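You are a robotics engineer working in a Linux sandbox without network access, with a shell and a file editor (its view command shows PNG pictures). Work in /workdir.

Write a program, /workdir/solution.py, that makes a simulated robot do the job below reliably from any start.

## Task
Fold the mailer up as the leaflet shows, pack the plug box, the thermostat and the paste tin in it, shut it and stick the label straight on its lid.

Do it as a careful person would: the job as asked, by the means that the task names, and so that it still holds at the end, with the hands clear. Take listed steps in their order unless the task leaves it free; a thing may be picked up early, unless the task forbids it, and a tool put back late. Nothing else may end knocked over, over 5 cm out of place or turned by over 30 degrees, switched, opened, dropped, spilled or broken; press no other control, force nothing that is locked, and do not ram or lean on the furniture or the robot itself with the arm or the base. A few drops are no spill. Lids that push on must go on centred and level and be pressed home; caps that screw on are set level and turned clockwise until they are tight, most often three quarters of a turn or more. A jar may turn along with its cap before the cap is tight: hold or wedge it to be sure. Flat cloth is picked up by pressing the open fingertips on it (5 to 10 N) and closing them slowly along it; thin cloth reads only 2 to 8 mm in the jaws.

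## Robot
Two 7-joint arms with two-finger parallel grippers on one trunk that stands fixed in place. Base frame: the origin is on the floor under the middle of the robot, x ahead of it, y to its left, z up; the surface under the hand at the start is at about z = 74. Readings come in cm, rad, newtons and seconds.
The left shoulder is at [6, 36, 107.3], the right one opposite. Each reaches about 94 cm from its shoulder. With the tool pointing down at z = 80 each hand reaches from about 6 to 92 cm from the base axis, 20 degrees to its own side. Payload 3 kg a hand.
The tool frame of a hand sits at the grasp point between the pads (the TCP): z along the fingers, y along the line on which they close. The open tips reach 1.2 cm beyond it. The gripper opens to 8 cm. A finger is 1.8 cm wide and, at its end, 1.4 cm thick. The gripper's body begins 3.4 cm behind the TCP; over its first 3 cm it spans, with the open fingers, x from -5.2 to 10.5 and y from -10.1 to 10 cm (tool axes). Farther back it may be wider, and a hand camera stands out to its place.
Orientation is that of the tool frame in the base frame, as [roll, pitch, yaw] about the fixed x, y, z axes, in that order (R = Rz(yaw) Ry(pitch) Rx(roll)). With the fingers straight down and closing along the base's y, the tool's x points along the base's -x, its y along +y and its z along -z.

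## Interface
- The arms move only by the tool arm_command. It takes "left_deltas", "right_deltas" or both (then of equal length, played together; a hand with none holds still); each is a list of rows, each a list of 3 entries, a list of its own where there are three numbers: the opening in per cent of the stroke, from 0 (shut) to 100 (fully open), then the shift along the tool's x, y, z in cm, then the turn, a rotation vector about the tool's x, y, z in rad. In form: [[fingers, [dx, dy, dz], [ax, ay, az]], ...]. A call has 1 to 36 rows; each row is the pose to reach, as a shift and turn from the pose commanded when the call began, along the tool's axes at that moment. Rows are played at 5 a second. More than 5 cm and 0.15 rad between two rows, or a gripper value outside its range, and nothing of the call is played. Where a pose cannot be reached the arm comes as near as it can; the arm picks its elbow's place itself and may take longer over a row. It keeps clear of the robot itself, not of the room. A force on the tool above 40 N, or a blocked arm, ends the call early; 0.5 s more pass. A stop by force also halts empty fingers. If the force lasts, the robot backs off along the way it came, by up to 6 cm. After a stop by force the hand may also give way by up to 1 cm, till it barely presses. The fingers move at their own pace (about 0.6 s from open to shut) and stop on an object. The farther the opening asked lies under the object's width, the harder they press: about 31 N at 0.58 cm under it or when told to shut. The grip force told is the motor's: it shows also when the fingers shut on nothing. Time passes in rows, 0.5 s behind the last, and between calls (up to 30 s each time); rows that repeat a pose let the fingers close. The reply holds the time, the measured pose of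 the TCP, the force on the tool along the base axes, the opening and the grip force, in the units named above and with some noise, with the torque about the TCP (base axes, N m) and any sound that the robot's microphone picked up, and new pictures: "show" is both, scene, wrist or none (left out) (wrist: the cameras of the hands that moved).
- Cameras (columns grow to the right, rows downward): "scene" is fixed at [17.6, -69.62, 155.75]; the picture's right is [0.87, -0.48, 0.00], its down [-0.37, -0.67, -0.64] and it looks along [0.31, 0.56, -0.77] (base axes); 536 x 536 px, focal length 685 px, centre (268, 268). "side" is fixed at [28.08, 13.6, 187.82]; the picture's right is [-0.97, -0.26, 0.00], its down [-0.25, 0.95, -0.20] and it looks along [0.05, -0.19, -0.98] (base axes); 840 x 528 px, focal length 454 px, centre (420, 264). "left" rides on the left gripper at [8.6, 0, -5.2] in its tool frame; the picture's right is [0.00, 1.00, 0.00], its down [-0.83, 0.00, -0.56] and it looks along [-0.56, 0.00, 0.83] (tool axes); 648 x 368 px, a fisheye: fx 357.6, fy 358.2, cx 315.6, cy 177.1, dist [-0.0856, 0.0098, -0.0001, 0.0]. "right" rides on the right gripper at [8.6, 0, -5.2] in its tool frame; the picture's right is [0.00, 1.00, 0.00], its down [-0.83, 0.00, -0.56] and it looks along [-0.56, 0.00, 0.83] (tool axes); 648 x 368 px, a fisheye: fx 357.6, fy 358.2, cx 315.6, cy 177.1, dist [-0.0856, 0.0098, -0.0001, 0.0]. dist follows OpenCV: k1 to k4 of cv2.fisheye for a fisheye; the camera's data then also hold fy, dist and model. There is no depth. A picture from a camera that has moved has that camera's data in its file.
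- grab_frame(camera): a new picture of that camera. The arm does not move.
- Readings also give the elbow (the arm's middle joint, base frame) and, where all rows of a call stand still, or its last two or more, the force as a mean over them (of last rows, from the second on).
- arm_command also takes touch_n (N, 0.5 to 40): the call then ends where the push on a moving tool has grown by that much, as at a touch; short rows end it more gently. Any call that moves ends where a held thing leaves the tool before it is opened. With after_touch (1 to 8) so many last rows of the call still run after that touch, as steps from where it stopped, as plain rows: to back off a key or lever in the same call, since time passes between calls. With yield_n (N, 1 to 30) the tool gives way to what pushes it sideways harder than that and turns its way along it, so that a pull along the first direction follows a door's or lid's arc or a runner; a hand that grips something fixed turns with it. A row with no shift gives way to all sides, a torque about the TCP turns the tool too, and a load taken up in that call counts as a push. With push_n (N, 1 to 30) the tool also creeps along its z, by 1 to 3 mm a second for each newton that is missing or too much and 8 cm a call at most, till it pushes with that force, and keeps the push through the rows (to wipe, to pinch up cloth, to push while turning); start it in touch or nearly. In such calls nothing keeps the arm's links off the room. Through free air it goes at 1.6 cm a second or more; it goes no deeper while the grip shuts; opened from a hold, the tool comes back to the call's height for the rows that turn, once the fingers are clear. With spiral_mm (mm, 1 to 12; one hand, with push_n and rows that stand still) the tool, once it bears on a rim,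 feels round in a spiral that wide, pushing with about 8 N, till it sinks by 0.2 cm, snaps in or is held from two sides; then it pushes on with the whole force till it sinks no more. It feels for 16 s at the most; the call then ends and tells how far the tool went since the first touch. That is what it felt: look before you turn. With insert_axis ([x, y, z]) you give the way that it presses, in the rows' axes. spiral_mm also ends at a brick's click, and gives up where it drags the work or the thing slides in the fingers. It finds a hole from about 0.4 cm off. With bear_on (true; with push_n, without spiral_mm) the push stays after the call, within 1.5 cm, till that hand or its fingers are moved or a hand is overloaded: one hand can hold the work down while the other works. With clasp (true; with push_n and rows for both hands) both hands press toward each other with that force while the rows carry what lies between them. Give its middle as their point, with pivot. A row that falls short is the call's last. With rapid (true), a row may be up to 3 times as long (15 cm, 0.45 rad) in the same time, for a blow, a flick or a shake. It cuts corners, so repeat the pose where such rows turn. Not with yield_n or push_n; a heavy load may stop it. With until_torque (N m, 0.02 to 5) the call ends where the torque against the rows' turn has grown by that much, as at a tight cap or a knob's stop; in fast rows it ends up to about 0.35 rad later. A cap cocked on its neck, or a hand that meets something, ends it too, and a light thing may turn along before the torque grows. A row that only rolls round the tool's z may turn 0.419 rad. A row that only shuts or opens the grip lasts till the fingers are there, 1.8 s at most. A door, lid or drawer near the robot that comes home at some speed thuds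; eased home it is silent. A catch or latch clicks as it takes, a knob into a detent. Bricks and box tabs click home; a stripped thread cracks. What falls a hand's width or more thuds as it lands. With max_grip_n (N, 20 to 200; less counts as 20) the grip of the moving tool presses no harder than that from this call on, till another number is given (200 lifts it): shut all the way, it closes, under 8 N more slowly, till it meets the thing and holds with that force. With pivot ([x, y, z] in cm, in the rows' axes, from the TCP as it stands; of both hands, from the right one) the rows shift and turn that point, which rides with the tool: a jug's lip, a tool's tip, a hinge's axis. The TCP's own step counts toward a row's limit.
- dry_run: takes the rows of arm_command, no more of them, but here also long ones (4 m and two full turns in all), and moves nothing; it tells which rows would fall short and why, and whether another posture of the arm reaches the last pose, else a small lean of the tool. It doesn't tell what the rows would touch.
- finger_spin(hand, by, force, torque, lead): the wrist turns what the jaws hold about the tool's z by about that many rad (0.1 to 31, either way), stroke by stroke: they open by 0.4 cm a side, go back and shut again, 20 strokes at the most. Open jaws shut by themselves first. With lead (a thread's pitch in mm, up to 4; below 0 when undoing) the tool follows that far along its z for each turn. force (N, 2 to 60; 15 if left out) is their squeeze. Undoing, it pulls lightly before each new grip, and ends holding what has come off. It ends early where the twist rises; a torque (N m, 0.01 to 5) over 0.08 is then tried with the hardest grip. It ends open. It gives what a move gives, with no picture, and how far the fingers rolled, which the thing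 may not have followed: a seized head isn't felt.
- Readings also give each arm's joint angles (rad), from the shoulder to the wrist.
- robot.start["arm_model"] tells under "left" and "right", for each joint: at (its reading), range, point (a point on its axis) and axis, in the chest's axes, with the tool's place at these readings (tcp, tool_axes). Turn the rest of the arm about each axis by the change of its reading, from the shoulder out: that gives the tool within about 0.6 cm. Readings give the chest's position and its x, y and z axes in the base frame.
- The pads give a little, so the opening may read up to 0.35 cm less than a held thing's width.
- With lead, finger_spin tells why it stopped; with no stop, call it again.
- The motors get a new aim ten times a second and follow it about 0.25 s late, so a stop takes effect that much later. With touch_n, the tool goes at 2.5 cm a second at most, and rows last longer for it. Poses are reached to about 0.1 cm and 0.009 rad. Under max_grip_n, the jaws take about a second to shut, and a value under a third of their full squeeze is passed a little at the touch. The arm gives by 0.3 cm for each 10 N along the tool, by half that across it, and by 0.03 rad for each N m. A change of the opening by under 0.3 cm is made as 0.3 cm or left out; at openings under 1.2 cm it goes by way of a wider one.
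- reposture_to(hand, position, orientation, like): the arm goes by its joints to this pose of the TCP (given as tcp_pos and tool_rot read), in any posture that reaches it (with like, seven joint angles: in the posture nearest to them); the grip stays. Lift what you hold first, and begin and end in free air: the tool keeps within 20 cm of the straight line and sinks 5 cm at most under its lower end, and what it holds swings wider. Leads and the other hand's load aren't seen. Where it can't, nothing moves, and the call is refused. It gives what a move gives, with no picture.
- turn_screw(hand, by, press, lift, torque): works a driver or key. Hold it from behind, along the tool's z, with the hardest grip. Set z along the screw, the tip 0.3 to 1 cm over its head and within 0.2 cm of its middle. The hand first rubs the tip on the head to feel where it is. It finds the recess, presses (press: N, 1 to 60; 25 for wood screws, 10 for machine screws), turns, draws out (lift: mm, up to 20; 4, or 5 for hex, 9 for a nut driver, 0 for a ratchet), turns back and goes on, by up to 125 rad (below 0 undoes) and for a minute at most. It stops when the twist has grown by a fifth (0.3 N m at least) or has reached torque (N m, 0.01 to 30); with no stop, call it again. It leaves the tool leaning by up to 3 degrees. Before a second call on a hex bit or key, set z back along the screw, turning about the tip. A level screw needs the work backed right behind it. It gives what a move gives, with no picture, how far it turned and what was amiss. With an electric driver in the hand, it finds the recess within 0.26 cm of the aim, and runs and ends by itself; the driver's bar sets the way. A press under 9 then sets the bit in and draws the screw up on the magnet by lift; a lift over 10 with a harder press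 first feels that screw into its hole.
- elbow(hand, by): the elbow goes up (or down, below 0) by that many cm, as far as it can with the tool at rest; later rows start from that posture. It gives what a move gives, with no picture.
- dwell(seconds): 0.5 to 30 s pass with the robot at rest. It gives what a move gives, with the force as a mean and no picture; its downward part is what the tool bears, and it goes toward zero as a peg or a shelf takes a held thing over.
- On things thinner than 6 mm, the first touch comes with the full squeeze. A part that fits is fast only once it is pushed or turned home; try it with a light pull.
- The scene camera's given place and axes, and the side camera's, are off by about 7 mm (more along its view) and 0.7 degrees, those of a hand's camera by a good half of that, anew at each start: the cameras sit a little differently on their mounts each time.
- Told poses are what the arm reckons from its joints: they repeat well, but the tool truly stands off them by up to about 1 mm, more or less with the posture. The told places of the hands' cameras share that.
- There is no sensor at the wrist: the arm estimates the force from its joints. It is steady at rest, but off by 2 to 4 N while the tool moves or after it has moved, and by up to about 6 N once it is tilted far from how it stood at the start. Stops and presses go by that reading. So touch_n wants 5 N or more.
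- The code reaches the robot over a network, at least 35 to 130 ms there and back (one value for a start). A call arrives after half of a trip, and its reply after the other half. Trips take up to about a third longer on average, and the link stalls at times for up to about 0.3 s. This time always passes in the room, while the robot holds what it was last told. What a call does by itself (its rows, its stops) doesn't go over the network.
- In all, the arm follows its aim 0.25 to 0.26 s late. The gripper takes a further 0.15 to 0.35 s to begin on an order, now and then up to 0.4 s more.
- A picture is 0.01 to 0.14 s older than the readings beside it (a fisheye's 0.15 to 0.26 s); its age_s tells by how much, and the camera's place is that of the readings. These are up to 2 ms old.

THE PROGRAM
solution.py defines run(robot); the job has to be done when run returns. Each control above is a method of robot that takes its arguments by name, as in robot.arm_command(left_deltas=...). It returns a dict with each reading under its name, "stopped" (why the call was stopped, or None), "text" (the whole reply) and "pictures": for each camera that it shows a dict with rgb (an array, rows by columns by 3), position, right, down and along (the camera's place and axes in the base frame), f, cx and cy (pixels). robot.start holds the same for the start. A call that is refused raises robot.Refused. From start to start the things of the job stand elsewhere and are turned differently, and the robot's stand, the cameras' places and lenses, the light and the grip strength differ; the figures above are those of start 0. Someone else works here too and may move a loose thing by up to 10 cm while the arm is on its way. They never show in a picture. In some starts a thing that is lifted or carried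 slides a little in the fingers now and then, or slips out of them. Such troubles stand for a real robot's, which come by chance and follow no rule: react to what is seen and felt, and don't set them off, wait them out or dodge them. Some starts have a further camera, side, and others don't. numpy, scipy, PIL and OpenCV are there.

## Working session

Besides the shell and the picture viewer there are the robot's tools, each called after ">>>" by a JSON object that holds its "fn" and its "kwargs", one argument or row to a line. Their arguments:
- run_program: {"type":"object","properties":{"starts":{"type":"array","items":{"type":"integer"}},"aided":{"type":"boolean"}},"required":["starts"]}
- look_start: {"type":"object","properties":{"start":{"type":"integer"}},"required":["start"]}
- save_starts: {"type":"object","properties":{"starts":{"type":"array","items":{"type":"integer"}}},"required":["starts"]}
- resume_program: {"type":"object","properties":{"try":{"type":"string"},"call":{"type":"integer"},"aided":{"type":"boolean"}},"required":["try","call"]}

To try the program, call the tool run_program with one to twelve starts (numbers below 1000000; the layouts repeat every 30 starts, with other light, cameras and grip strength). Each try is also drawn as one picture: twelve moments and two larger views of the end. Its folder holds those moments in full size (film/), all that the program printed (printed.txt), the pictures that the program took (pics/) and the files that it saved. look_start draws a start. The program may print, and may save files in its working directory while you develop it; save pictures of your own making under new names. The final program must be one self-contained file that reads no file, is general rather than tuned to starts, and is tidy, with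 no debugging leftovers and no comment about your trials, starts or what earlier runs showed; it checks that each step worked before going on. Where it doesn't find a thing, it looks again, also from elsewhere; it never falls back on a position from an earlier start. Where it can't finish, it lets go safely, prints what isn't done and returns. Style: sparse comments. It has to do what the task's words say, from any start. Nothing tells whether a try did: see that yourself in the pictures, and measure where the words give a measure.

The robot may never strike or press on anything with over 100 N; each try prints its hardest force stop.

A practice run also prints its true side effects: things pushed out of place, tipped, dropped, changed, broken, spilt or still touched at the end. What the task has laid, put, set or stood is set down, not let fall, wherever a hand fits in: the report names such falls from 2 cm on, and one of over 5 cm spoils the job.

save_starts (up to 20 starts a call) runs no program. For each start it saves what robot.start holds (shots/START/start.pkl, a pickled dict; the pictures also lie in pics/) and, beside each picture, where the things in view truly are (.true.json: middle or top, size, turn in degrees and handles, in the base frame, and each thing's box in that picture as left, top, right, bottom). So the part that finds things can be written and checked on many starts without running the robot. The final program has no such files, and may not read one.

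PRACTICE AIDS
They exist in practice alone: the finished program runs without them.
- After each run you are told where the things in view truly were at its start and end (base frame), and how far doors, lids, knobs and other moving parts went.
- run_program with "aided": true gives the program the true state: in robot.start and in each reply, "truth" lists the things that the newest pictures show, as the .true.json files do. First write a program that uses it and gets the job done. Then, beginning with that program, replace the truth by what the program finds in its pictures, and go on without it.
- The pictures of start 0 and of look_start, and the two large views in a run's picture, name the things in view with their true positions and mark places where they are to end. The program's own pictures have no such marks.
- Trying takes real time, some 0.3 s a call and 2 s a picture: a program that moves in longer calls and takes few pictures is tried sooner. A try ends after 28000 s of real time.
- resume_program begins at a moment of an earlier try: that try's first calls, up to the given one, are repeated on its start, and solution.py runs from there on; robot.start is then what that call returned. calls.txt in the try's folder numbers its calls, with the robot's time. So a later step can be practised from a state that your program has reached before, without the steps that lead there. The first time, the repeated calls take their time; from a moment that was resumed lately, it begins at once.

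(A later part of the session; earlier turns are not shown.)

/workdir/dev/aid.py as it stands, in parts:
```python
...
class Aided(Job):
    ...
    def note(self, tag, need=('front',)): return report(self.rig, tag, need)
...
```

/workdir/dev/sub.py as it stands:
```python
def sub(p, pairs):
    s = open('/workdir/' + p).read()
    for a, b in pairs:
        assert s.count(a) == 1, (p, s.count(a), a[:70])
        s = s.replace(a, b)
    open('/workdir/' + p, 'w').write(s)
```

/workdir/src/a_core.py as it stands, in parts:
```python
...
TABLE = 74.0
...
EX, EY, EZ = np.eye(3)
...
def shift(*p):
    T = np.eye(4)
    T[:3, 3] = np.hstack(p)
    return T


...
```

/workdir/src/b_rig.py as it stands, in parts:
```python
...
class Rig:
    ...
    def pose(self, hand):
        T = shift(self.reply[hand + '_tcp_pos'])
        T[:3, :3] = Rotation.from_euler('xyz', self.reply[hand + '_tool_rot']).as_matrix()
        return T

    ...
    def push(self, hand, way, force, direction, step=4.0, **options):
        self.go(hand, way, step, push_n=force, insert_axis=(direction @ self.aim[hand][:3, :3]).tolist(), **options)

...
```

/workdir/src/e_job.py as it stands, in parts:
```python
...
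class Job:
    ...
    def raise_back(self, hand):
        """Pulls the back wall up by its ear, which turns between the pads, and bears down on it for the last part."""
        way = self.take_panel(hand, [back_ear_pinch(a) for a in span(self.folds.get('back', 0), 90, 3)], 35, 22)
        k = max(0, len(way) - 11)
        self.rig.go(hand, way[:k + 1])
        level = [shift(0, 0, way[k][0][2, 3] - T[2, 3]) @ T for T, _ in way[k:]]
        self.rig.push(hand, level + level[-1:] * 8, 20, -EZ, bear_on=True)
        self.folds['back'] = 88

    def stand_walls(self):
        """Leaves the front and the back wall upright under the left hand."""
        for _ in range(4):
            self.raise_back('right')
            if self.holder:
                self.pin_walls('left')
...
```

```bash
cd /workdir && sed -n 294,530p src/e_job.py
```

```text
            self.park(due[0])
        raise Failed('could not clear the work place')

    def blank_off(self, place):
        miss = blank_place(self.box) - place
        return max(np.hypot(*miss[:2]), abs(wrap(miss[2])) / 4)

    def drag(self, last):
        """Slides the flat blank to a place under the fingertips of both hands; tells whether all went as planned."""
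        rig, first = self.rig, blank_place(self.box)
        first[2] = last[2] + wrap(first[2] - last[2])
        way = [blank_at(*p) for p in [first, *blank_way(first, last, 0.45, 1.2)]]
        up = {h: shift(0, -5 * SIDE[h], 24) for h in HANDS}
        for holds in drag_holds(first, last, self.label):
            ways = {h: [B @ holds[h] for B in way] for h in HANDS}
            leads = {h: [up[h] @ ways[h][0]] + ways[h][::4] for h in HANDS}
            if all(rig.reaches(h, leads[h], 86) for h in HANDS):
                break
        else:
            raise Failed('the blank is out of reach')
        for hand in sorted(HANDS, key=lambda h: SIDE[h] * (leads[h][0] - rig.aim[h])[1, 3]):
            rig.travel(hand, leads[hand], 86, 0, spread=True)
        if self.locate_blank([self.view(h) for h in HANDS]) and self.blank_off(first) > 1.5:
            self.tell('blank moved')
            return False
        with suppress(Stopped):
            for z, step in ((5, 4), (0.7, 2), (-0.05, 0.1)):
                rig.play({h: rig.rows(h, [shift(0, 0, z) @ ways[h][0]], step) for h in HANDS})
            rig.play({h: [(shift(0, 0, -0.05) @ T, 0) for T in ways[h]] for h in HANDS}, retries=6)
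        rig.play({h: rig.rows(h, [shift(0, 0, 2) @ rig.aim[h], up[h] @ rig.aim[h]]) for h in HANDS})
        self.find_blank()
        self.note('dragged')
        return self.blank_off(last) < 4

    def lay_out(self):
        """Clears the work place and brings the blank there, its front wall jutting out over the table's edge."""
        place = work_place(self.near, self.label)
        for _ in range(6):
            stops, swept = drag_plan(self.box, self.near, place[1, 3], self.label)
            self.make_room(np.vstack([swept, swept_beside(place, 'left'), apply(place, BLANK)]))
            if all(map(self.drag, stops)):
                overhang = self.near - apply(self.box, (7, -HALF_Y - WALL, 0))[0]
                if abs(overhang - OVERHANG) < 1.3 and abs(wrap(yaw_of(self.box) + 90)) < 8:
                    return place
        raise Failed('the blank would not slide to the edge')

    # ------------------------------------------------------------ holding the mailer

    def hold_down(self, hand, T):
        rig = self.rig
        rig.travel(hand, [shift(0, 0, 5) @ T, T], 90, 0, spread=True)
        rig.go(hand, [shift(0, 0, 0.6) @ T], step=1.5)
        rig.go(hand, [shift(0, 0, -0.15) @ T], step=0.08)
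        rig.bear(hand, 20)

    def pinch_card(self, hand, force=200):
        """Shuts the fingers and tells whether one layer of card is between them."""
        self.rig.grip(hand, 0, max_grip_n=force)
        return 0.12 < self.rig.width(hand) < 0.5

    def let_go(self, hand):
        self.rig.grip(hand, max(30, self.rig.opening[hand]))
        self.rig.go(hand, [back_off(self.rig.aim[hand], 6)], step=1.5)

    def unhand(self, hand):
        self.rig.relax(hand)
        self.rig.go(hand, [shift(0, 0, 4) @ self.rig.aim[hand]])
        self.rig.rest(hand)

    def take_panel(self, hand, way, opening, force, height=92):
        """Pinches a panel's edge at the first pose of a way, and returns the way in the base frame."""
        for _ in range(3):
            poses = self.placed(hand, way)
            G = poses[0][0]
            self.rig.travel(hand, [back_off(G, 5)] + [T for T, _ in poses], height, opening, spread=hand == self.holder)
            self.rig.go(hand, [G], step=1)
            if self.pinch_card(hand, force):
                return poses
            self.tell('pinch missed %.2f' % self.rig.width(hand))
            self.let_go(hand)
            holder, self.holder = self.holder, None if hand == self.holder else self.holder
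            self.locate(hand)
            self.holder = holder
        raise Failed('could not pinch the card')

    def take_front(self, hand, angle=72):
        """Hooks the front wall's edge with the heel of the near pad, raises it between the open fingers and pinches it."""
        rig, G = self.rig, pinch(hand, 6.5, 0) @ shift(0, 0, 0.9)
        P = self.box @ front_at(angle) @ G

        def hooking(a, lap, under=0):
            point = apply(self.box @ front_at(a), (G[0, 3], -HALF_Y - WALL + lap, -under))
            opening = np.interp(a, (30, angle), (100, 50))
            return tool(point, P[:3, 2], P[:3, 0], at=(0, opening / 25 * SIDE[hand], HEEL)), opening

        way = [hooking(0, -1.2, 0.3), hooking(0, 0.55, 0.3)]
        way += [hooking(a, np.interp(a, (0, 45, angle), (0.55, 0.65, 0.95))) for a in span(0, angle, 3)]
        rig.travel(hand, [back_off(way[0][0], 6)] + [T for T, _ in way], 88, 100, spread=True)
        self.hold_down(OTHER[hand], self.box @ mirrored(presser(2, 3, 60), -SIDE[hand]))
        rig.go(hand, way[:1], step=1)
        rig.go(hand, way[1:10], step=0.3)
        rig.go(hand, way[9:] + [(P, 8)], step=0.4)
        held = self.pinch_card(hand)
        self.holder, self.grasp, self.folds['front'] = hand, G, angle
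        self.note('pinched')
        self.unhand(OTHER[hand])
        return held

    def front_pose(self, angle, box=None):
        return (self.box if box is None else box) @ front_at(angle) @ self.grasp

    def bend_front(self, angle):
        self.rig.go(self.holder, [self.front_pose(a) for a in span(self.folds['front'], angle, 4)])
        self.folds['front'] = angle

    def slide(self, box):
        way = [shift(0, 0, 0.5) @ B for B in [self.box] + between(self.box, box, 1.5, 3)] + [box]
        self.rig.go(self.holder, [self.front_pose(self.folds['front'], B) for B in way])
        self.box = box

    def hold_front(self, hand):
        self.holder, self.grasp, self.folds['front'] = hand, pinch(hand), 82
        self.take_panel(hand, [(front_at(82) @ pinch('right'), 0)], 35, 200)

    def change_hands(self):
        old = self.holder
        self.bend_front(82)
        self.let_go(old)
        self.rig.rest(old)
        self.hold_front(OTHER[old])

    def regain(self):
        """Takes both hands off the mailer and, if one of them held its front wall, pinches that anew."""
        holder, self.holder = self.holder, None
        for hand in HANDS:
            self.rig.relax(hand)
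            self.let_go(hand)
        for hand in HANDS:
            self.rig.rest(hand)
        if holder:
            self.locate(holder)
            self.hold_front(holder)

    def pin_walls(self, hand):
        """Sinks astride the front wall: one finger keeps it upright, the palm's far end holds the back wall's ear down."""
        def astride(z):
            pad = vec(7.5, -HALF_Y - 0.25, z)
            return turn(EZ, -11, pad) @ turn(EX, -4, pad) @ tool(pad, -EZ, EX, at=(0, 1.2, 0)), 30

        self.rig.go(hand, self.placed(hand, [astride(6), astride(4.3)]), step=0.5)
        self.rig.bear(hand, 25)
        self.holder, self.folds['front'] = None, 87
        self.note('pinned', ['back', 'front'])

    def hold_box(self, hand, x=6.9, y=-5.7, pitch=0):
        """Bears on a finished side wall with the palm, the fingers astride the front wall or ahead of it."""
        down = vec(0, -sin(pitch), -cos(pitch))
        way = self.placed(hand, [(tool(vec(x, y, z + 10 * sin(pitch)), down, EX), 30) for z in (9, 4.1)])
        self.rig.travel(hand, [T for T, _ in way], 90, 30, spread=True)
        self.rig.go(hand, way, step=0.8)
        self.rig.bear(hand, 25)

    def hold_rim(self, hand):
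        """Bears on a side wall's outer edge with one fingertip, clear of the lid's way."""
        T = tool(vec(HALF_X + CARD / 2, -3, WALL + CARD), vec(-sin(25), 0, -cos(25)), EX, at=(-0.2, -4.7, TIP))
        way = self.placed(hand, [(shift(2, 0, 5) @ T, 100), (shift(0, 0, 0.5) @ T, 100), (shift(0, 0, -0.1) @ T, 100)])
        self.rig.travel(hand, [T for T, _ in way], 92, 100, spread=True)
        self.rig.go(hand, way[:2], step=1)
        self.rig.go(hand, way[2:], step=0.1)
        self.rig.bear(hand, 20)

    # ------------------------------------------------------------ folding; card springs back, so it is bent past its place

    def set_front(self):
        rig, hand, other = self.rig, self.holder, OTHER[self.holder]
        x = abs(self.grasp[0, 3])

        def pushing(angle):
            point = apply(front_at(angle), (x, -HALF_Y - 5.3, 0))
            return tool(point, vec(-sin(10), 0, -cos(10)), EX, at=(0, 1.2, TIP)), 30

        self.bend_front(90)
        self.hold_down(other, self.box @ mirrored(presser(8.6, 3.5, 60), SIDE[other]))
        rig.go(hand, self.placed(hand, [pushing(90)]), step=0.2)
        rig.go(hand, self.placed(hand, map(pushing, span(90, 147, 3))))
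        rig.wait(8)
        rig.go(hand, self.placed(hand, map(pushing, span(147, 72, 6))))
        self.grasp, self.folds['front'] = pinch(hand), 84
        rig.go(hand, [(self.front_pose(84), 20)], step=0.3)
        held = self.pinch_card(hand)
        rig.rest(other)
        if not held:
            self.let_go(hand)
            self.hold_front(hand)

    def fold_front_ear(self, hand):
        rig, way = self.rig, []
        self.bend_front(90)
        for angle in span(-12, 143, 6):
            R = leaning(-10, np.interp(angle, (-12, 139), (20, 28)), np.interp(angle, (-12, 139), (-100, -90)))
            way.append((against(R, 'right front ear', (13.4, -10.3), {'front': 90, 'right front ear': angle}), 0))
        way = self.placed(hand, way)
        rig.travel(hand, [shift(0, 0, 7) @ way[0][0]] + [T for T, _ in way], 92, 0)
        rig.go(hand, way, step=1)
        rig.wait(5)
        rig.go(hand, way[:-14:-1])
        rig.go(hand, [shift(0, 0, 7) @ rig.aim[hand]])
        self.folds[hand + ' front ear'] = 81

    def scoop_up(self, hand, way, height):
        """Lifts the mailer's front, gets a finger under the edge at which the way begins, and goes along the way."""
        rig, way = self.rig, self.placed(hand, way)
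        outside = self.outward(hand, 3) @ way[0][0]
        rig.travel(hand, [shift(0, 0, 6) @ outside, outside] + [T for T, _ in way], 92, 100)
        down = rig.aim[self.holder]
        rig.go(self.holder, [shift(0, 0, height) @ self.front_pose(84)], step=1)
        rig.go(hand, [outside], step=1.5)
        rig.go(hand, way[:1], step=0.6)
        rig.go(self.holder, [down], step=0.6)
        rig.go(hand, way, step=1)
        return way

    def fold_back_ear(self, hand):
        way = self.scoop_up(hand, map(ear_scoop, span(23, 140, 6)), 7)
        self.rig.wait(5)
        self.rig.go(hand, way[:-14:-1])
        self.rig.go(hand, [shift(0, 0, 5) @ self.rig.aim[hand]])
        self.folds[hand + ' back ear'] = 81

    def lift_side(self, hand):
        """Creases a side flap so that it stands off the table and can be taken up later."""
        way = self.scoop_up(hand, map(side_scoop, span(9.5, 65, 5)), 4.5)
        self.rig.go(hand, way[:1:-1])
        self.rig.go(hand, [self.outward(hand, 2) @ self.rig.aim[hand]])
        self.folds[hand + ' outer'] = 22

    def raise_back(self, hand):
```

```bash
cd /workdir && cat src/b_rig.py src/f_run.py; cat dev/d2.py
```

```text
# ---------------------------------------------------------------- moving

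class Stopped(Failed):
    pass


class Slipped(Stopped):
    pass


class Short(Stopped):
    pass


def upright(T):
    """The nearest pose with the fingers straight down."""
    axis = np.cross(T[:3, 2], -EZ)
    if np.linalg.norm(axis) < 1e-4:
        return T.copy()
    return turn(axis, np.degrees(np.arccos(np.clip(-T[2, 2], -1, 1))), T[:3, 3]) @ T


def raised(T, z):
    return shift(0, 0, max(0, z - T[2, 3])) @ T


def back_off(T, d):
    return T @ shift(0, 0, -d)


def aloft(hand, x, aside=42):
    return tool(vec(x, -aside * SIDE[hand], TABLE + 35), -EZ, -EX)


def arm_gap(A, B, T):
    """The room from one arm to the other and its hand at T, but for that between the last links, which no posture changes."""
    gaps = np.linalg.norm(A[:, None, :3] - B[:, :3], axis=2) - A[:, 3:] - B[:, 3]
    to_hand = box_distance(apply(inv(T), A[:-4, :3]), HAND_BOXES) - A[:-4, 3]
    return min(gaps[:-4].min(), gaps[:, :-4].min(), to_hand.min())


def leads(first, last, height):
    """Ways from one pose to another by which the hand rises over that height and turns there upright."""
    for long, top, (cut, rise) in product((False, True), (height, height + 7, height + 14), ((0, 8), (0.25, 8), (0, 0))):
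        A, B = upright(raised(first, top)), upright(raised(last, top))
        swing = wrap(yaw_of(B) - yaw_of(A))
        swing -= 360 * np.sign(swing) * long
        over = [shift(t * (B[:3, 3] - A[:3, 3])) @ turn(EZ, t * swing, A[:3, 3]) @ A for t in span(cut, 1 - cut, 0.25)]
        ends = [raised(T, min(top, T[2, 3] + rise, TABLE + 18 if cut else top)) for T in (first, last)]
        yield ends[:1] + over + ends[1:] + [last]


CLEAR = TABLE + 28
SWINGS = 0, 2, -2, 4, -4, 7, -7, 10, -10
SEEDS = [(0, 0, 0, 2.1, twist, 1, roll) for twist, roll in ((0, 0), (0, -2), (2.2, -2), (2.2, 1), (-2.2, -2), (-2.2, 1))]


class Rig:
    """The robot with absolute poses (4 x 4, base frame) for rows. `obstacles` gives points to keep clear of."""

    def __init__(self, robot, obstacles):
        self.robot, self.reply, self.obstacles = robot, robot.start, obstacles
        self.arms = {h: Arm(robot.start, h) for h in HANDS}
        self.aim = {h: self.pose(h) for h in HANDS}
        self.strained, self.bearing, self.heard = set(), {}, ''
        self.opening = {h: 100.0 if self.width(h) > 7.5 else 12.5 * self.width(h) for h in HANDS}

    def pose(self, hand):
        T = shift(self.reply[hand + '_tcp_pos'])
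        T[:3, :3] = Rotation.from_euler('xyz', self.reply[hand + '_tool_rot']).as_matrix()
        return T

    def joints(self, hand):
        return np.array(self.reply[hand + '_joint angles'])

    def width(self, hand):
        return self.reply[hand + '_grip_width']

    def force(self, hand):
        return np.array(self.reply[hand + '_wrist_force'])

    def solids(self, hand, margin=0):
        return [ball[:3] + (ball[3] + margin) * BALL for ball in self.arms[hand].balls(self.joints(hand))]

    def picture(self, camera):
        return self.robot.grab_frame(camera=camera)['pictures'][camera]

    def wait(self, seconds):
        self.reply = self.robot.dwell(seconds=seconds)

    def play(self, rows, retries=3, slack=0.4, **options):
        """Plays rows (pose, opening) of one hand or both. It goes on after a mere jolt, or rows short by less than `slack`."""
        count = max(map(len, rows.values()))
        rows = {h: r + r[-1:] * (count - len(r)) for h, r in rows.items()}
        self.bearing = {h: force for h, force in self.bearing.items() if h not in rows}
        if 'push_n' in options:
            self.strained |= set(rows)
        done = 0
        while done < count:
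            local = {h: [(inv(self.aim[h]) @ T, g) for T, g in r[done:done + 36]] for h, r in rows.items()}
            n = min(next((i for i, (D, _) in enumerate(r) if i and np.trace(D) < 1.8), len(r)) for r in local.values())
            deltas = {h + '_deltas': [[float(g), D[:3, 3].tolist(), rotvec(D).tolist()] for D, g in r[:n]]
                      for h, r in local.items()}
            self.reply = self.robot.arm_command(**deltas, **options)
            self.heard += ''.join(re.findall('heard:.*', self.reply['text']))
            short = re.search(r'\(row (\d+): [^()]*short by ([\d.]+) cm', self.reply['text'])
            stop = self.reply['stopped'] or ('a pose was out of reach' if short else '')
            row = re.search(r'row (\d+) \((\w+) hand\)', stop)
            done += min(n, int((row or short)[1])) if row or short else n
            for h, r in rows.items():
                self.aim[h], self.opening[h] = r[max(0, done - 1)]
            for h in HANDS:
                eased = np.linalg.norm((self.aim[h] - self.pose(h))[:3, 3]) > 0.3 + 0.04 * np.linalg.norm(self.force(h))
                if self.reply['stopped'] or h in rows and (stop or eased or 'push_n' in options):
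                    self.aim[h] = self.pose(h)
            if row and 'held thing left' in stop:
                self.wait(1)
                if self.width(row[2]) < 0.015:
                    raise Slipped(stop)
            if retries and row and ('its limit' in stop or 'held thing left' in stop):
                for h, force in self.bearing.items():
                    self.bear(h, force)
                rest = {h: self.rows(h, r[max(0, done - 1):], 0.6) for h, r in rows.items()}
                return self.play(rest, retries - 1, slack, **options)
            if self.reply['stopped']:
                raise Stopped(stop)
            if short and (float(short[2]) > slack or not retries):
                raise Short(stop)
            if short and done < count:
                rest = {h: self.rows(h, r[done:], 4.9, 8.4) for h, r in rows.items()}
                return self.play(rest, retries - (max(map(len, rest.values())) >= count), slack, **options)
        if options.get('bear_on'):
            self.bearing.update(dict.fromkeys(rows, options['push_n']))

    def rows(self, hand, way, step=4.0, angle=7.5):
        """A way is a list of poses or of (pose, opening); the opening changes evenly toward each."""
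        out = [(self.aim[hand], self.opening[hand])]
        for goal in way:
            T0, g0 = out[-1]
            T, g = goal if isinstance(goal, tuple) else (goal, g0)
            poses = between(T0, T, step, angle)
            out += [(P, g0 + (g - g0) * (k + 1) / len(poses)) for k, P in enumerate(poses)]
        return out[1:]

    def go(self, hand, way, step=4.0, angle=7.5, **options):
        self.play({hand: self.rows(hand, way, step, angle)}, **options)

    def touch(self, hand, way, step, force=5):
        """Goes along the way till the hand meets something, and tells whether it did."""
        try:
            self.go(hand, way, step, touch_n=force)
        except Stopped as stop:
            if 'changed by' not in str(stop):
                raise
            return True
        return False

    def push(self, hand, way, force, direction, step=4.0, **options):
        self.go(hand, way, step, push_n=force, insert_axis=(direction @ self.aim[hand][:3, :3]).tolist(), **options)

    def grip(self, hand, opening, **options):
        with suppress(Slipped):
            self.play({hand: [(self.aim[hand], opening)] * 3}, **options)

    def bear(self, hand, force):
        """Presses straight down, and keeps pressing while the other hand works."""
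        self.push(hand, [self.aim[hand]] * 10, force, -EZ, bear_on=True)

    def relax(self, hand):
        """Lifts a hand that has pressed: only in free air does its reading tell where the robot is aiming it."""
        if hand in self.strained:
            self.go(hand, [shift(0, 0, 3) @ self.aim[hand]], step=1)
            self.aim[hand] = self.pose(hand)
            self.strained.remove(hand)

    def lacking(self, hand, goal):
        """A measure of how much room the hand lacks at some poses on its way to the goal."""
        other = OTHER[hand]
        points = np.vstack([self.obstacles(), apply(self.aim[other], HAND[::3]), *self.solids(other, 0.8)[3:-4]])

        def room(poses):
            return min(box_distance(apply(inv(T), points), HAND_BOXES).min() for T in poses)

        enough = min(2, room([self.aim[hand], goal]) - 0.3)
        return lambda start, poses: max(0, enough - room(dense(start, poses, 3, 15)))

    def cost(self, hand, postures, spread):
        """How ill a course suits the arm. With `spread` its elbow is wanted well out, to leave room for the other."""
        arm, other = self.arms[hand], self.arms[OTHER[hand]].balls(self.joints(OTHER[hand]))
        gap, q = min(arm_gap(arm.balls(q), other, self.aim[OTHER[hand]]) for q in postures[::-2]), postures[-1]
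        off = max(0, abs(arm.swivel(q) - 27) / 15 - 1) if spread else max(0, -25 - arm.swivel(q)) / 15
        return max(0, 4 - gap) / 2 + max(0, abs(q[2]) - 1.1) + off + 4 * max(0, 0.2 - arm.margin(postures))

    def route(self, hand, way, height, spread=False):
        """The cost of getting to a way's first pose so that the arm can go on along it, and the stages of that.

        A stage is a list of poses to pass, and one of (pose, posture) to take by the joints after them."""
        arm, T0, q0 = self.arms[hand], self.aim[hand], self.joints(hand)
        best, stages, tried, lacking = np.inf, None, 0, self.lacking(hand, way[0])
        for lead in leads(T0, way[0], height):
            lack = lacking(T0, lead)
            if lack > best - 0.1:
                continue
            parts = [(lead[:2], (0, 4, -4, 8, -8)), (lead[2:-2], SWINGS), (lead[-2:] + way[1:], (0,))]
            for postures, swings in arm.courses(q0, T0, parts):
                cost, tried = lack + self.cost(hand, postures, spread), tried + 1
                if cost < best - 0.05:
                    best, stages = cost, [(poses, [(poses[-1], q) for q in swung[::-3][::-1]])
                                          for poses, swung in zip((lead[:2], lead[2:-2], lead[-2:]), swings)]
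                if best < lack + 0.01 * tried:
                    break
            if best < 0.01 * tried:
                break
        up, top = (raised(T, max(height + 8, CLEAR)) for T in (T0, way[0]))
        lack = 0.7 + lacking(T0, [up, top, way[0]])
        for seed in SEEDS if best > lack + 0.3 else ():
            for postures, (swung, _) in arm.courses(vec(*seed), top, [([top], SWINGS), (way, (0,))]):
                cost = lack + self.cost(hand, postures[len(swung):], spread)
                if cost < best - 0.05:
                    best, stages = cost, [([up], [(top, postures[len(swung)])]), ([top, way[0]], [])]
        return best, stages

    def reaches(self, hand, way, height):
        return self.route(hand, way, height)[1] is not None

    def take_route(self, hand, stages, opening):
        due = []
        for k, (poses, postures) in enumerate(stages):
            due += [T if opening is None or not k else (T, opening) for T in poses]
            if postures or k == len(stages) - 1:
                self.go(hand, due, step=4.8, slack=3)
                due = []
            for T, q in postures:
                if T[2, 3] > CLEAR - 0.1 or np.abs(q - self.joints(hand)).max() < 1.2:
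                    self.reposture(hand, T, q)

    def travel(self, hand, way, height, opening=None, spread=False):
        """Goes to the first pose of a way, in a posture that suits the rest of it."""
        self.relax(hand)
        for _ in range(3):
            cost, stages = self.route(hand, way, height, spread)
            if stages is None:
                break
            with suppress(Short):
                self.take_route(hand, stages, opening)
                if self.prepare(hand, way, spread) < cost + 0.8:
                    break
        if np.linalg.norm((self.aim[hand] - way[0])[:3, 3]) > 3:
            raise Failed(f'the {hand} arm cannot reach there')

    def prepare(self, hand, way, spread=False):
        """Swings the elbow, where the hand stands, if another posture suits the way better. Returns the way's cost."""
        best, choice = np.inf, []
        parts = [([self.aim[hand]], SWINGS), (way, (0,))]
        for postures, (swung, _) in self.arms[hand].courses(self.joints(hand), self.aim[hand], parts):
            cost = self.cost(hand, postures, spread)
            if cost < best - 0.2:
                best, choice = cost, swung
            if best < 0.2:
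                break
        for q in choice[::-2][::-1]:
            self.reposture(hand, self.aim[hand], q)
        return best

    def reposture(self, hand, T, q):
        try:
            self.reply = self.robot.reposture_to(hand=hand, position=T[:3, 3].tolist(), like=list(map(float, q)),
                                                 orientation=Rotation.from_matrix(T[:3, :3]).as_euler('xyz').tolist())
            self.aim[hand] = T
        except self.robot.Refused:
            pass

    def rest(self, hand, aside=42):
        """Takes a hand up and out of the other's way, and unwinds the arm if it has turned right round."""
        if abs(self.joints(hand)[2]) > 1.6 or abs(self.joints(hand)[4]) > 2.3:
            self.travel(hand, [aloft(hand, 57)], TABLE + 30)
            self.reposture(hand, aloft(hand, 57), SEEDS[0])
        self.travel(hand, [aloft(hand, 42, aside)], TABLE + 30)


def run(robot):
    job = Job(robot)
    steps = [('finding the things', job.survey), ('folding the mailer', job.fold_up), ('packing it', job.fill),
             ('shutting it', job.shut), ('labelling it', job.stick)]
    for k, (_, step) in enumerate(steps):
        try:
            step()
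        except Exception as trouble:
            job.withdraw()
            print(f'Stopped ({trouble}). Not done: {", ".join(name for name, _ in steps[k:])}.')
            return
    print('The mailer is folded, packed, shut and labelled.')

def run(robot):
    J = restore(robot); rig = J.rig; rig.opening = {h: 0 for h in HANDS}; hand = 'right'
    way = J.placed(hand, [back_ear_pinch(a) for a in span(0, 90, 3)]); need = ['back', 'right back ear', 'front']
    rig.go(hand, way[:21])
    level = [shift(0, 0, way[20][0][2, 3] - T[2, 3]) @ T for T, _ in way[20:]]
    rig.push(hand, level + level[-1:] * 8, 20, -EZ, bear_on=True); J.note('pushed', need)
    for k in range(4):
        rig.push(hand, [shift(-0.4 * J.box[:3, 1]) @ rig.aim[hand]] * 6, 20, -EZ, bear_on=True); J.note('more', need)
    J.pin_walls('left')
```

```bash
cd /workdir && cat dev/aid.py | head -80; cat dev/q1.py; ls runs | tail -20; cat runs/120*/printed.txt | cut -c1-260 | head -20; grep -h -E '^ *[0-9.]* *pinned|pinned ' runs/111*/trace.txt runs/114*/trace.txt | grep back | cut -c1-260
```

```text
# ---------------------------------------------------------------- dev aids
np.set_printoptions(suppress=True, precision=2, linewidth=200)
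NAMES = {'front': 'front wall', 'back': 'back wall', 'lid': 'lid', 'tuck': 'tuck flap'}
for _s in HANDS:
    NAMES.update({f'{_s} {a}': f'{_s} {b}' for a, b in (('front ear', 'front ear'), ('back ear', 'back ear'), ('wing', 'lid wing'), ('outer', 'outer wall'), ('top', 'wall top'), ('inner', 'inner wall'))})
SOUNDS = []; LAST = {}; QUIET = []; TOFILE = []; say = print
def print(*a, **k):
    if TOFILE and not MOCK:
        with open('trace.txt', 'a') as f: say(*a, file=f, **k)
    else: say(*a, **k)
_play = Rig.play
def where(): return '/'.join([f.name for f in __import__('traceback').extract_stack() if f.name not in ('play', '_heard', 'go', 'where', '<lambda>')][-3:])
def _heard(self, *a, **k):
    if len(a) > 1: print('JOLT', ''.join(re.findall(r'(?:stopped in|out of reach).*', self.reply['text']))[:150], where())
    try: return _play(self, *a, **k)
    except Stopped as e:
        if 'changed by' not in str(e): print('STOP', str(e)[:100], where())
        raise
    finally: SOUNDS.extend(' <%s>' % x[:70] for x in self.reply['text'].splitlines() if re.search('sound|click|hear|thud', x))
Rig.play = _heard
KNOWN = {}; MOCK = False; SIDECAM = []
def truth(rig, cams=('side',), need=()):
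    T = {}
    for c in list(cams) + ['scene', 'left', 'right']:
        if c not in cams and 'mailer' in T and all('mailer ' + NAMES.get(n, '') in T or n in T for n in need): break
        if c == 'side' and c not in rig.robot.start['pictures'] and not SIDECAM: continue
        for t in rig.robot.grab_frame(camera=c)['truth']: T.setdefault(t['name'], t)
    return T
def true_box(T):
    m = T['mailer']; yaw = m['yaw']; v = 0
    for n in ('front', 'back', 'left outer', 'right outer'):
        t = T.get('mailer ' + NAMES[n])
        if t: v += complex(*t['axis'][:2]) / complex(*PANELS[n][2][:2])
    if v: yaw = np.degrees(np.angle(v))
    return on_table(*m['centre'][:2], yaw)
def true_folds(T):
    return {n: T['mailer ' + k]['now'] for n, k in NAMES.items() if 'mailer ' + k in T}
def report(rig, tag, need=(), cams=('side',), terse=False):
    T = truth(rig, cams, need)
    if 'mailer' not in T: print(tag, true_folds(T)); return
    B = true_box(T); f = true_folds(T); KNOWN.update(f)
    ab = lambda n: ''.join(w[0] for w in n.split()).upper() if ' ' in n else n
    s = '%s: box %s %.1f z%.2f t%s |' % (tag, B[:2, 3], yaw_of(B), T['mailer']['centre'][2] - 74.15, T['mailer']['tilt'])
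    s += ' '.join('%s=%.0f' % (ab(n), a) for n, a in f.items() if abs(a - LAST.get(n, 0)) > 4 or n in need); LAST.update({n: a for n, a in f.items() if abs(a - LAST.get(n, 0)) > 4})
    s += ''.join(' z%s=%.1f' % (ab(n), T['mailer ' + NAMES[n]]['centre'][2] - 74.15) for n in need if 'mailer ' + NAMES[n] in T and tag == 'tilted')
    for h in HANDS:
        p = apply(inv(B), rig.pose(h)[:3, 3])
        if np.linalg.norm(p) < 33 and h not in QUIET and not terse: s += ' | %s %s F%s w%.2f' % (h[0], p, np.round(rig.force(h) @ B[:3, :3]).astype(int), rig.width(h))
    print(s + ''.join(SOUNDS), end='' if terse else '\n'); SOUNDS.clear(); return B
def eye(at, target, down):
    a = unit(np.array(target, float) - at); return tool(np.array(at, float), a, np.cross(down, a)) @ inv(CAMERA)
class Aided(Job):
    def __init__(self, robot):
        global JOB
        JOB = self; Job.__init__(self, robot); self.rig.strained = {h for h in HANDS if np.linalg.norm(self.rig.force(h)) > 9}
        if not MOCK: __import__('pickle').dump({k: v for k, v in robot.start.items() if k != 'pictures'}, open('resume.pkl', 'wb'))
    def note(self, tag, need=('front',)): return report(self.rig, tag, need)
    def sync(self, tag='sync', need=()):
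        self.box = report(self.rig, tag, need); self.folds.update(KNOWN)
        h = getattr(self, 'holder', None)
        if h and not MOCK: self.grasp = inv(self.box @ front_at(self.folds['front'])) @ self.rig.pose(h)
        return self.box
def insist(f):
    for k in range(5):
        try: return f()
        except Stopped as e: print('insist', str(e)[:60])
VERBOSE = []
def _note(self, tag, need=('front',)):
    return report(self.rig, tag, need)
Aided.note = _note
def _tell(self, tag, F=None):
    if MOCK: return tag.startswith('grips') and setattr(self.rig.robot, 'grips', tag)
    if F is None: return print('>>', tag)
    for c in ('right', 'side', 'left', 'scene'):
        try: t = {t['name']: t for t in self.rig.robot.grab_frame(camera=c)['truth']}.get('label')
        except self.rig.robot.Refused: continue
        if t: return print(tag, apply(inv(F), t['centre']), 'yaw %.1f' % wrap(t['yaw'] - yaw_of(F)), 'tilt', t['tilt'], np.array(t['foot_top_z']) - F[2, 3], self.rig.width('right'), self.rig.width('left'))
Aided.tell = _tell

def run(robot):
    J = Aided(robot); TOFILE.append(1)
    try:
        J.survey(); J.fold_up(); J.fill(); J.shut(); J.stick()
    except Failed as e:
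        if MOCK: raise
        say('FAILED', str(e)[:150], [f.name for f in __import__('traceback').extract_tb(e.__traceback__)][1:]); VERBOSE.append(1); J.note('end')
    if MOCK: robot.log = '=%.0f,%.0f t%.0f' % (*J.box[:2, 3], robot.t) + ''.join(re.findall(r' \[.*?\]', robot.log))
116_start59
116_start60
116_start61
116_start62
116_start63
116_start64
116_start65
116_start66
117_start59
117_start60
117_start61
117_start62
117_start63
117_start65
118_start60
118_start62
118_start63
118_start64
119_start54
120_start54
pushed: box [44.6  5.7] -91.7 z0.05 t0 |front=91 back=81 LO=10 RBE=94 RO=19 | l [-7.61 -6.05  6.04] F[-4 -5  1] w0.28 | r [8.78 2.91 5.12] F[ 8  2 18] w0.28
more: box [44.7  5.7] -91.1 z0.05 t0 |front=91 back=89 RBE=94 | l [-7.64 -6.    6.03] F[-4 -5  2] w0.28 | r [8.76 2.3  4.57] F[ 7  1 17] w0.27
more: box [44.7  5.7] -91.1 z-0.05 t0 |front=91 back=91 RBE=94 | l [-7.64 -5.99  6.03] F[-4 -5  2] w0.28 | r [8.78 2.11 4.37] F[ 6  6 19] w0.27
more: box [44.6  5.7] -91.1 z-0.05 t0 |front=91 back=92 LO=1 RBE=93 | l [-7.67 -5.92  6.02] F[-5 -6  3] w0.28 | r [8.75 2.02 4.31] F[ 6 11 19] w0.27
more: box [44.4  5.7] -92.3 z-0.05 t0 |front=91 back=92 RBE=93 | l [-7.59 -5.95  6.04] F[-6 -6  1] w0.28 | r [8.78 2.06 4.29] F[ 7 14 22] w0.28
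pinned: box [44.6  6.2] -95.7 z-0.05 t0 |front=91 back=92 RBE=89 | l [-6.89 -5.21  3.22] F[-3 -9 24] w2.55 | r [9.   2.04 4.25] F[ 4  7 20] w0.27
pinned: box [46.   6.2] -90.6 z-0.05 t0 |front=85 back=91 LO=11 RBE=91 RO=19 | l [-7.41 -5.66  3.14] F[-4 -6 26] w2.45 | r [8.94 2.04 4.38] F[ 3 -2 20] w0.26
pinned: box [52.8 12. ] -91.7 z-0.05 t0 |front=88 back=90 LO=15 RBE=92 RO=18 | l [-7.36 -5.4   3.18] F[-2 -9 26] w2.41 | r [8.96 2.21 4.41] F[ 3 -2 19] w0.26
pinned: box [50.  16.2] -90.6 z-0.05 t0 |front=88 back=90 LO=17 RBE=92 RO=19 | l [-7.37 -5.33  3.19] F[ 0 -6 25] w2.50 | r [8.93 2.14 4.35] F[ 4 -1 20] w0.27
pinned: box [52.4  7.6] -90.0 z-0.05 t0 |front=88 back=90 LO=19 RBE=91 RO=19 | l [-7.32 -5.35  3.18] F[-3 -6 25] w2.44 | r [8.91 2.17 4.52] F[ 4 -5 20] w0.28
pinned: box [52.5 17. ] -91.1 z-0.05 t0 |front=89 back=90 LO=17 RBE=91 RO=20 | l [-7.42 -5.49  3.17] F[-3 -7 26] w2.42 | r [8.85 2.21 4.51] F[ 1 -3 20] w0.27
pinned: box [52.2 11.7] -90.0 z-0.05 t0 |front=85 back=90 LO=16 RBE=91 RO=19 | l [-7.29 -5.62  3.17] F[-1 -5 26] w2.44 | r [8.97 2.08 4.48] F[ 2 -4 19] w0.28
pinned: box [50.5  6.1] -89.4 z-0.05 t0 |front=91 back=91 LO=11 RBE=93 RO=19 | l [-7.53 -5.23  3.16] F[-5 -6 23] w2.45 | r [8.91 2.12 4.35] F[ 3 -3 19] w0.27
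pinned: box [52.4 15.1] -91.7 z-0.05 t0 |front=86 back=90 LO=14 RBE=91 RO=19 | l [-7.34 -5.68  3.16] F[-7 -7 25] w2.39 | r [8.86 2.14 4.27] F[ 5  1 19] w0.28
pinned: box [50.7 26.3] -90.0 z-0.05 t0 |front=90 back=91 LO=11 RBE=93 RO=19 | l [-7.64 -5.28  3.17] F[-2 -9 25] w2.39 | r [8.87 2.16 4.25] F[ 2 -1 20] w0.28
pinned: box [50.7  6. ] -90.6 z-0.05 t0 |front=90 back=90 RBE=92 RO=19 | l [-7.51 -5.23  3.17] F[-5 -6 26] w2.43 | r [8.87 2.24 4.72] F[ 3 -4 19] w0.27
pinned: box [45.7  6.3] -90.0 z-0.05 t0 |front=90 back=90 LO=16 RBE=92 RO=19 | l [-7.46 -5.26  3.2 ] F[-3 -8 26] w2.43 | r [8.9  2.12 4.48] F[ 3 -3 20] w0.27
pinned: box [49.9  8.3] -91.1 z-0.05 t0 |front=90 back=90 LO=17 RBE=92 RO=19 | l [-7.47 -5.38  3.18] F[-5 -4 27] w2.40 | r [8.87 2.22 4.52] F[ 7 -3 22] w0.27
pinned: box [52.7 12.9] -91.1 z-0.05 t0 |front=87 back=90 LO=14 RBE=92 RO=19 | l [-7.48 -5.51  3.16] F[-2 -3 25] w2.43 | r [8.91 2.26 4.44] F[ 5 -1 19] w0.27
pinned: box [44.9  6.3] -95.8 z-0.05 t0 |front=88 back=78 LO=19 RBE=88 RO=18 | l [-6.7  -5.53  3.25] F[ 0 -7 24] w2.39 | r [9.12 3.22 5.26] F[ 4 -1 19] w0.27
pinned: box [50.9 19.2] -91.1 z-0.05 t0 |front=89 back=89 RBE=91 RO=19 | l [-7.36 -5.39  3.19] F[-3 -4 25] w2.41 | r [8.94 2.22 4.56] F[ 5 -5 20] w0.26
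pinned: box [50.9  7.3] -91.1 z-0.05 t0 |front=87 back=90 RBE=91 | l [-7.38 -5.44  3.18] F[-2 -6 24] w2.45 | r [8.84 2.18 4.71] F[ 4 -3 19] w0.29
```

```bash
cd /workdir && grep -n "def on_table" -A3 src/a_core.py; cat dev/sub.py; python - <<'E'
exec(open('dev/sub.py').read())
sub('src/e_job.py', [("""        self.rig.push(hand, level + level[-1:] * 8, 20, -EZ, bear_on=True)
        self.folds['back'] = 88
""", """        self.rig.push(hand, level + level[-1:] * 8, 20, -EZ, bear_on=True)
        height = np.inf
        while TABLE + 4.75 < self.rig.pose(hand)[2, 3] < height - 0.15:
            height = self.rig.pose(hand)[2, 3]
            self.note('high', ['back'])
            self.rig.push(hand, [shift(-0.4 * self.box[:3, 1]) @ self.rig.aim[hand]] * 6, 20, -EZ, bear_on=True)
        self.folds['back'] = 88
""")])
E
sed -n 1,60p dev/q3.py; cat dev/q2.py
```

```text
78:def on_table(x, y, yaw):
79-    return shift(x, y, TABLE) @ turn(EZ, yaw)
80-
81-
def sub(p, pairs):
    s = open('/workdir/' + p).read()
    for a, b in pairs:
        assert s.count(a) == 1, (p, s.count(a), a[:70])
        s = s.replace(a, b)
    open('/workdir/' + p, 'w').write(s)

class Dropper:
    def __init__(s, robot, J, kinds): s.robot, s.J, s.done, s.rng, s.plan, s.kinds = robot, J, set(), np.random.default_rng(), {}, kinds
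    def __getattr__(s, k): return getattr(s.robot, k)
    def arm_command(s, **a):
        fr, name, phase, inner = __import__('sys')._getframe(), None, None, []
        while fr:
            inner.append(fr.f_code.co_name)
            if fr.f_code.co_name in ('park', 'pack'): name, phase = fr.f_locals['name'], fr.f_code.co_name; break
            fr = fr.f_back
        for key in ('slide', 'scoop_up'):
            h = s.J.holder; rows = a.get(str(h) + '_deltas')
            if key in inner and 'travel' not in inner and key not in s.done and rows and len(rows) > 3 and s.rng.random() < {'slide': 0.3, 'scoop_up': 0.1}[key]:
                s.done.add(key); k = s.rng.integers(2, len(rows)); side = h + '_deltas'
                s.robot.arm_command(**{side: rows[:k] + [[20, *rows[k - 1][1:]]] * 3}); s.robot.arm_command(**{side: [[20, [0, 0, -2], [0, 0, 0]]]})
                r = s.robot.arm_command(**{side: [[0, [0, 0, 0], [0, 0, 0]]]})
                r['stopped'] = 'stopped in row %d (%s hand): the held thing left the tool' % (k, h); print('DROP', key, k, len(rows)); return r
        rows = a.get('left_deltas')
        if name and (name, phase) not in s.done and rows and rows[0][0] == 0 and s.J.rig.width('left') < 7 and 'pick' not in inner:
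            kind = 'carry' if 'carry' in inner else 'touch' if 'touch' in inner else 'over'
            if s.plan.setdefault((name, phase), s.rng.choice(s.kinds[phase])) == kind:
                s.done.add((name, phase)); k = s.rng.integers(min(2, len(rows) - 1), max(3, len(rows) - 1) if kind != 'touch' else 5); g = 12.5 * (s.J.rig.width('left') + 0.3)
                k = max(k, len(rows) - 4) if kind == 'over' else k
                cut = rows[:k] + [[g, *r[1:]] for r in (rows[k:] + rows[-1:] * 2)[:2]]
                s.robot.arm_command(left_deltas=cut); r = s.robot.arm_command(left_deltas=[[0, [0, 0, 0], [0, 0, 0]]])
                r['stopped'] = 'stopped in row %d (left hand): the held thing left the tool' % min(k + 1, len(rows)); s.robot.dwell(seconds=2)
                t = {t['name']: t for c in ('scene', 'left') for t in s.robot.grab_frame(camera=c)['truth']}.get(name)
                print('DROP', name, phase, kind, k, len(rows), 'hand', apply(inv(s.J.box), r['left_tcp_pos']), t and (apply(inv(s.J.box), t['centre']), t['tilt']))
                return r
        return s.robot.arm_command(**a)
_holds = Job.packed
def _held(self, name):
    ok = _holds(self, name); t = {t['name']: t for t in self.rig.robot.grab_frame(camera='left')['truth']}.get(name)
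    print('HOLDS', name, ok, t and (apply(inv(self.box), t['centre']), t['tilt'])); return ok
Aided.packed = _held
def _weak(self, hand):
    if getattr(self, 'weak', 0): return Job.raise_back(self, hand)
    self.weak = 1; top = np.random.default_rng().uniform(72, 82); way = self.take_panel(hand, [back_ear_pinch(a) for a in span(0, top, 3)], 35, 22); self.rig.go(hand, way[:21])
    level = [shift(0, 0, way[20][0][2, 3] - T[2, 3]) @ T for T, _ in way[20:]]; self.rig.push(hand, level + level[-1:] * 8, 14, -EZ, bear_on=True); self.folds['back'] = 88; print('DROP weak', top)
Aided.raise_back = _weak
def run(robot):
    J = Aided(robot); TOFILE.append(1); J.rig.robot = Dropper(robot, J, {'park': ['carry', 'none'], 'pack': ['carry', 'over', 'over', 'none']})
    try:
        J.survey(); J.fold_up(); J.fill(); J.shut(); J.stick()
    except Failed as e:
        say('FAILED', str(e)[:150], [f.name for f in __import__('traceback').extract_tb(e.__traceback__)][1:]); VERBOSE.append(1); J.note('end')

class Dropper:
    def __init__(s, robot, J, kinds): s.robot, s.J, s.done, s.rng, s.plan, s.kinds = robot, J, set(), np.random.default_rng(), {}, kinds
    def __getattr__(s, k): return getattr(s.robot, k)
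    def arm_command(s, **a):
        fr, name, phase, inner = __import__('sys')._getframe(), None, None, []
        while fr:
            inner.append(fr.f_code.co_name)
            if fr.f_code.co_name in ('park', 'pack'): name, phase = fr.f_locals['name'], fr.f_code.co_name; break
            fr = fr.f_back
        rows = a.get('left_deltas')
        if name and (name, phase) not in s.done and rows and rows[0][0] == 0 and s.J.rig.width('left') < 7 and 'pick' not in inner:
            kind = 'carry' if 'carry' in inner else 'touch' if 'touch' in inner else 'over'
            if s.plan.setdefault((name, phase), s.rng.choice(s.kinds[phase])) == kind:
                s.done.add((name, phase)); k = s.rng.integers(min(2, len(rows) - 1), max(3, len(rows) - 1) if kind != 'touch' else 5); g = 12.5 * (s.J.rig.width('left') + 0.3)
                k = max(k, len(rows) - 4) if kind == 'over' else k
                cut = rows[:k] + [[g, *r[1:]] for r in (rows[k:] + rows[-1:] * 2)[:2]]
                s.robot.arm_command(left_deltas=cut); r = s.robot.arm_command(left_deltas=[[0, [0, 0, 0], [0, 0, 0]]])
                r['stopped'] = 'stopped in row %d (left hand): the held thing left the tool' % min(k + 1, len(rows)); s.robot.dwell(seconds=2)
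                t = {t['name']: t for c in ('scene', 'left') for t in s.robot.grab_frame(camera=c)['truth']}.get(name)
                print('DROP', name, phase, kind, k, len(rows), 'hand', apply(inv(s.J.box), r['left_tcp_pos']), t and (apply(inv(s.J.box), t['centre']), t['tilt']))
                return r
        return s.robot.arm_command(**a)
_holds = Job.packed
def _held(self, name):
    ok = _holds(self, name); t = {t['name']: t for t in self.rig.robot.grab_frame(camera='left')['truth']}.get(name)
    print('HOLDS', name, ok, t and (apply(inv(self.box), t['centre']), t['tilt'])); return ok
Aided.packed = _held
def run(robot):
    J = Aided(robot); TOFILE.append(1); J.rig.robot = Dropper(robot, J, {'park': ['carry', 'carry', 'none'], 'pack': ['carry', 'carry', 'over', 'over', 'touch', 'none']})
    try:
        J.survey(); J.fold_up(); J.fill(); J.shut(); J.stick()
    except Failed as e:
        say('FAILED', str(e)[:150], [f.name for f in __import__('traceback').extract_tb(e.__traceback__)][1:]); VERBOSE.append(1); J.note('end')
```

```bash
cd /workdir && cp -r src bak/src_120 && W=300 ./all q1 0 1 2 3 && ./final
```

```text
0 =45,12 t954 [hover l 1.0] [rest l 0.7F] [roll_side r 1.1] [roll_side l 1.0] [look l 0.7F] [hold_box l 0.7] [look l 0.8] [look l 0.8] [rest l 0.8] 484 c grips right [ inf 4.12 1.98 4.05 1.82 2.38 1.31] | fold_front_ear/take_route: handarm 1.7 | tuck_in/touch: l:lid -1.3
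1 =50,10 t878 [rest l 0.7F] 420 c grips left [1.61 0.8 ] | tuck_in/touch: l:lid -1.3
2 =50,23 t952 [rest l 0.7F] [roll_side l 0.8] 468 c grips left [4.71 1.27 5.13 1.05] | look/travel/take_route: dev 14.8 | tuck_in/touch: l:lid -1.3
3 =45,17 t934 [fold_fron r 1.0] [roll_side r 1.8] [roll_side l 0.9] [hold_box l 1.1] [rest l 0.7F] 468 c grips left [2.9  1.22 2.42 0.97] | fold_front_ear/take_route: handarm 1.5 | stand_walls/raise_back: handarm 1.8 | tuck_in/touch: l:lid -1.3 | rest/take_route: l:UNREACH 0.0
2024 solution.py
```

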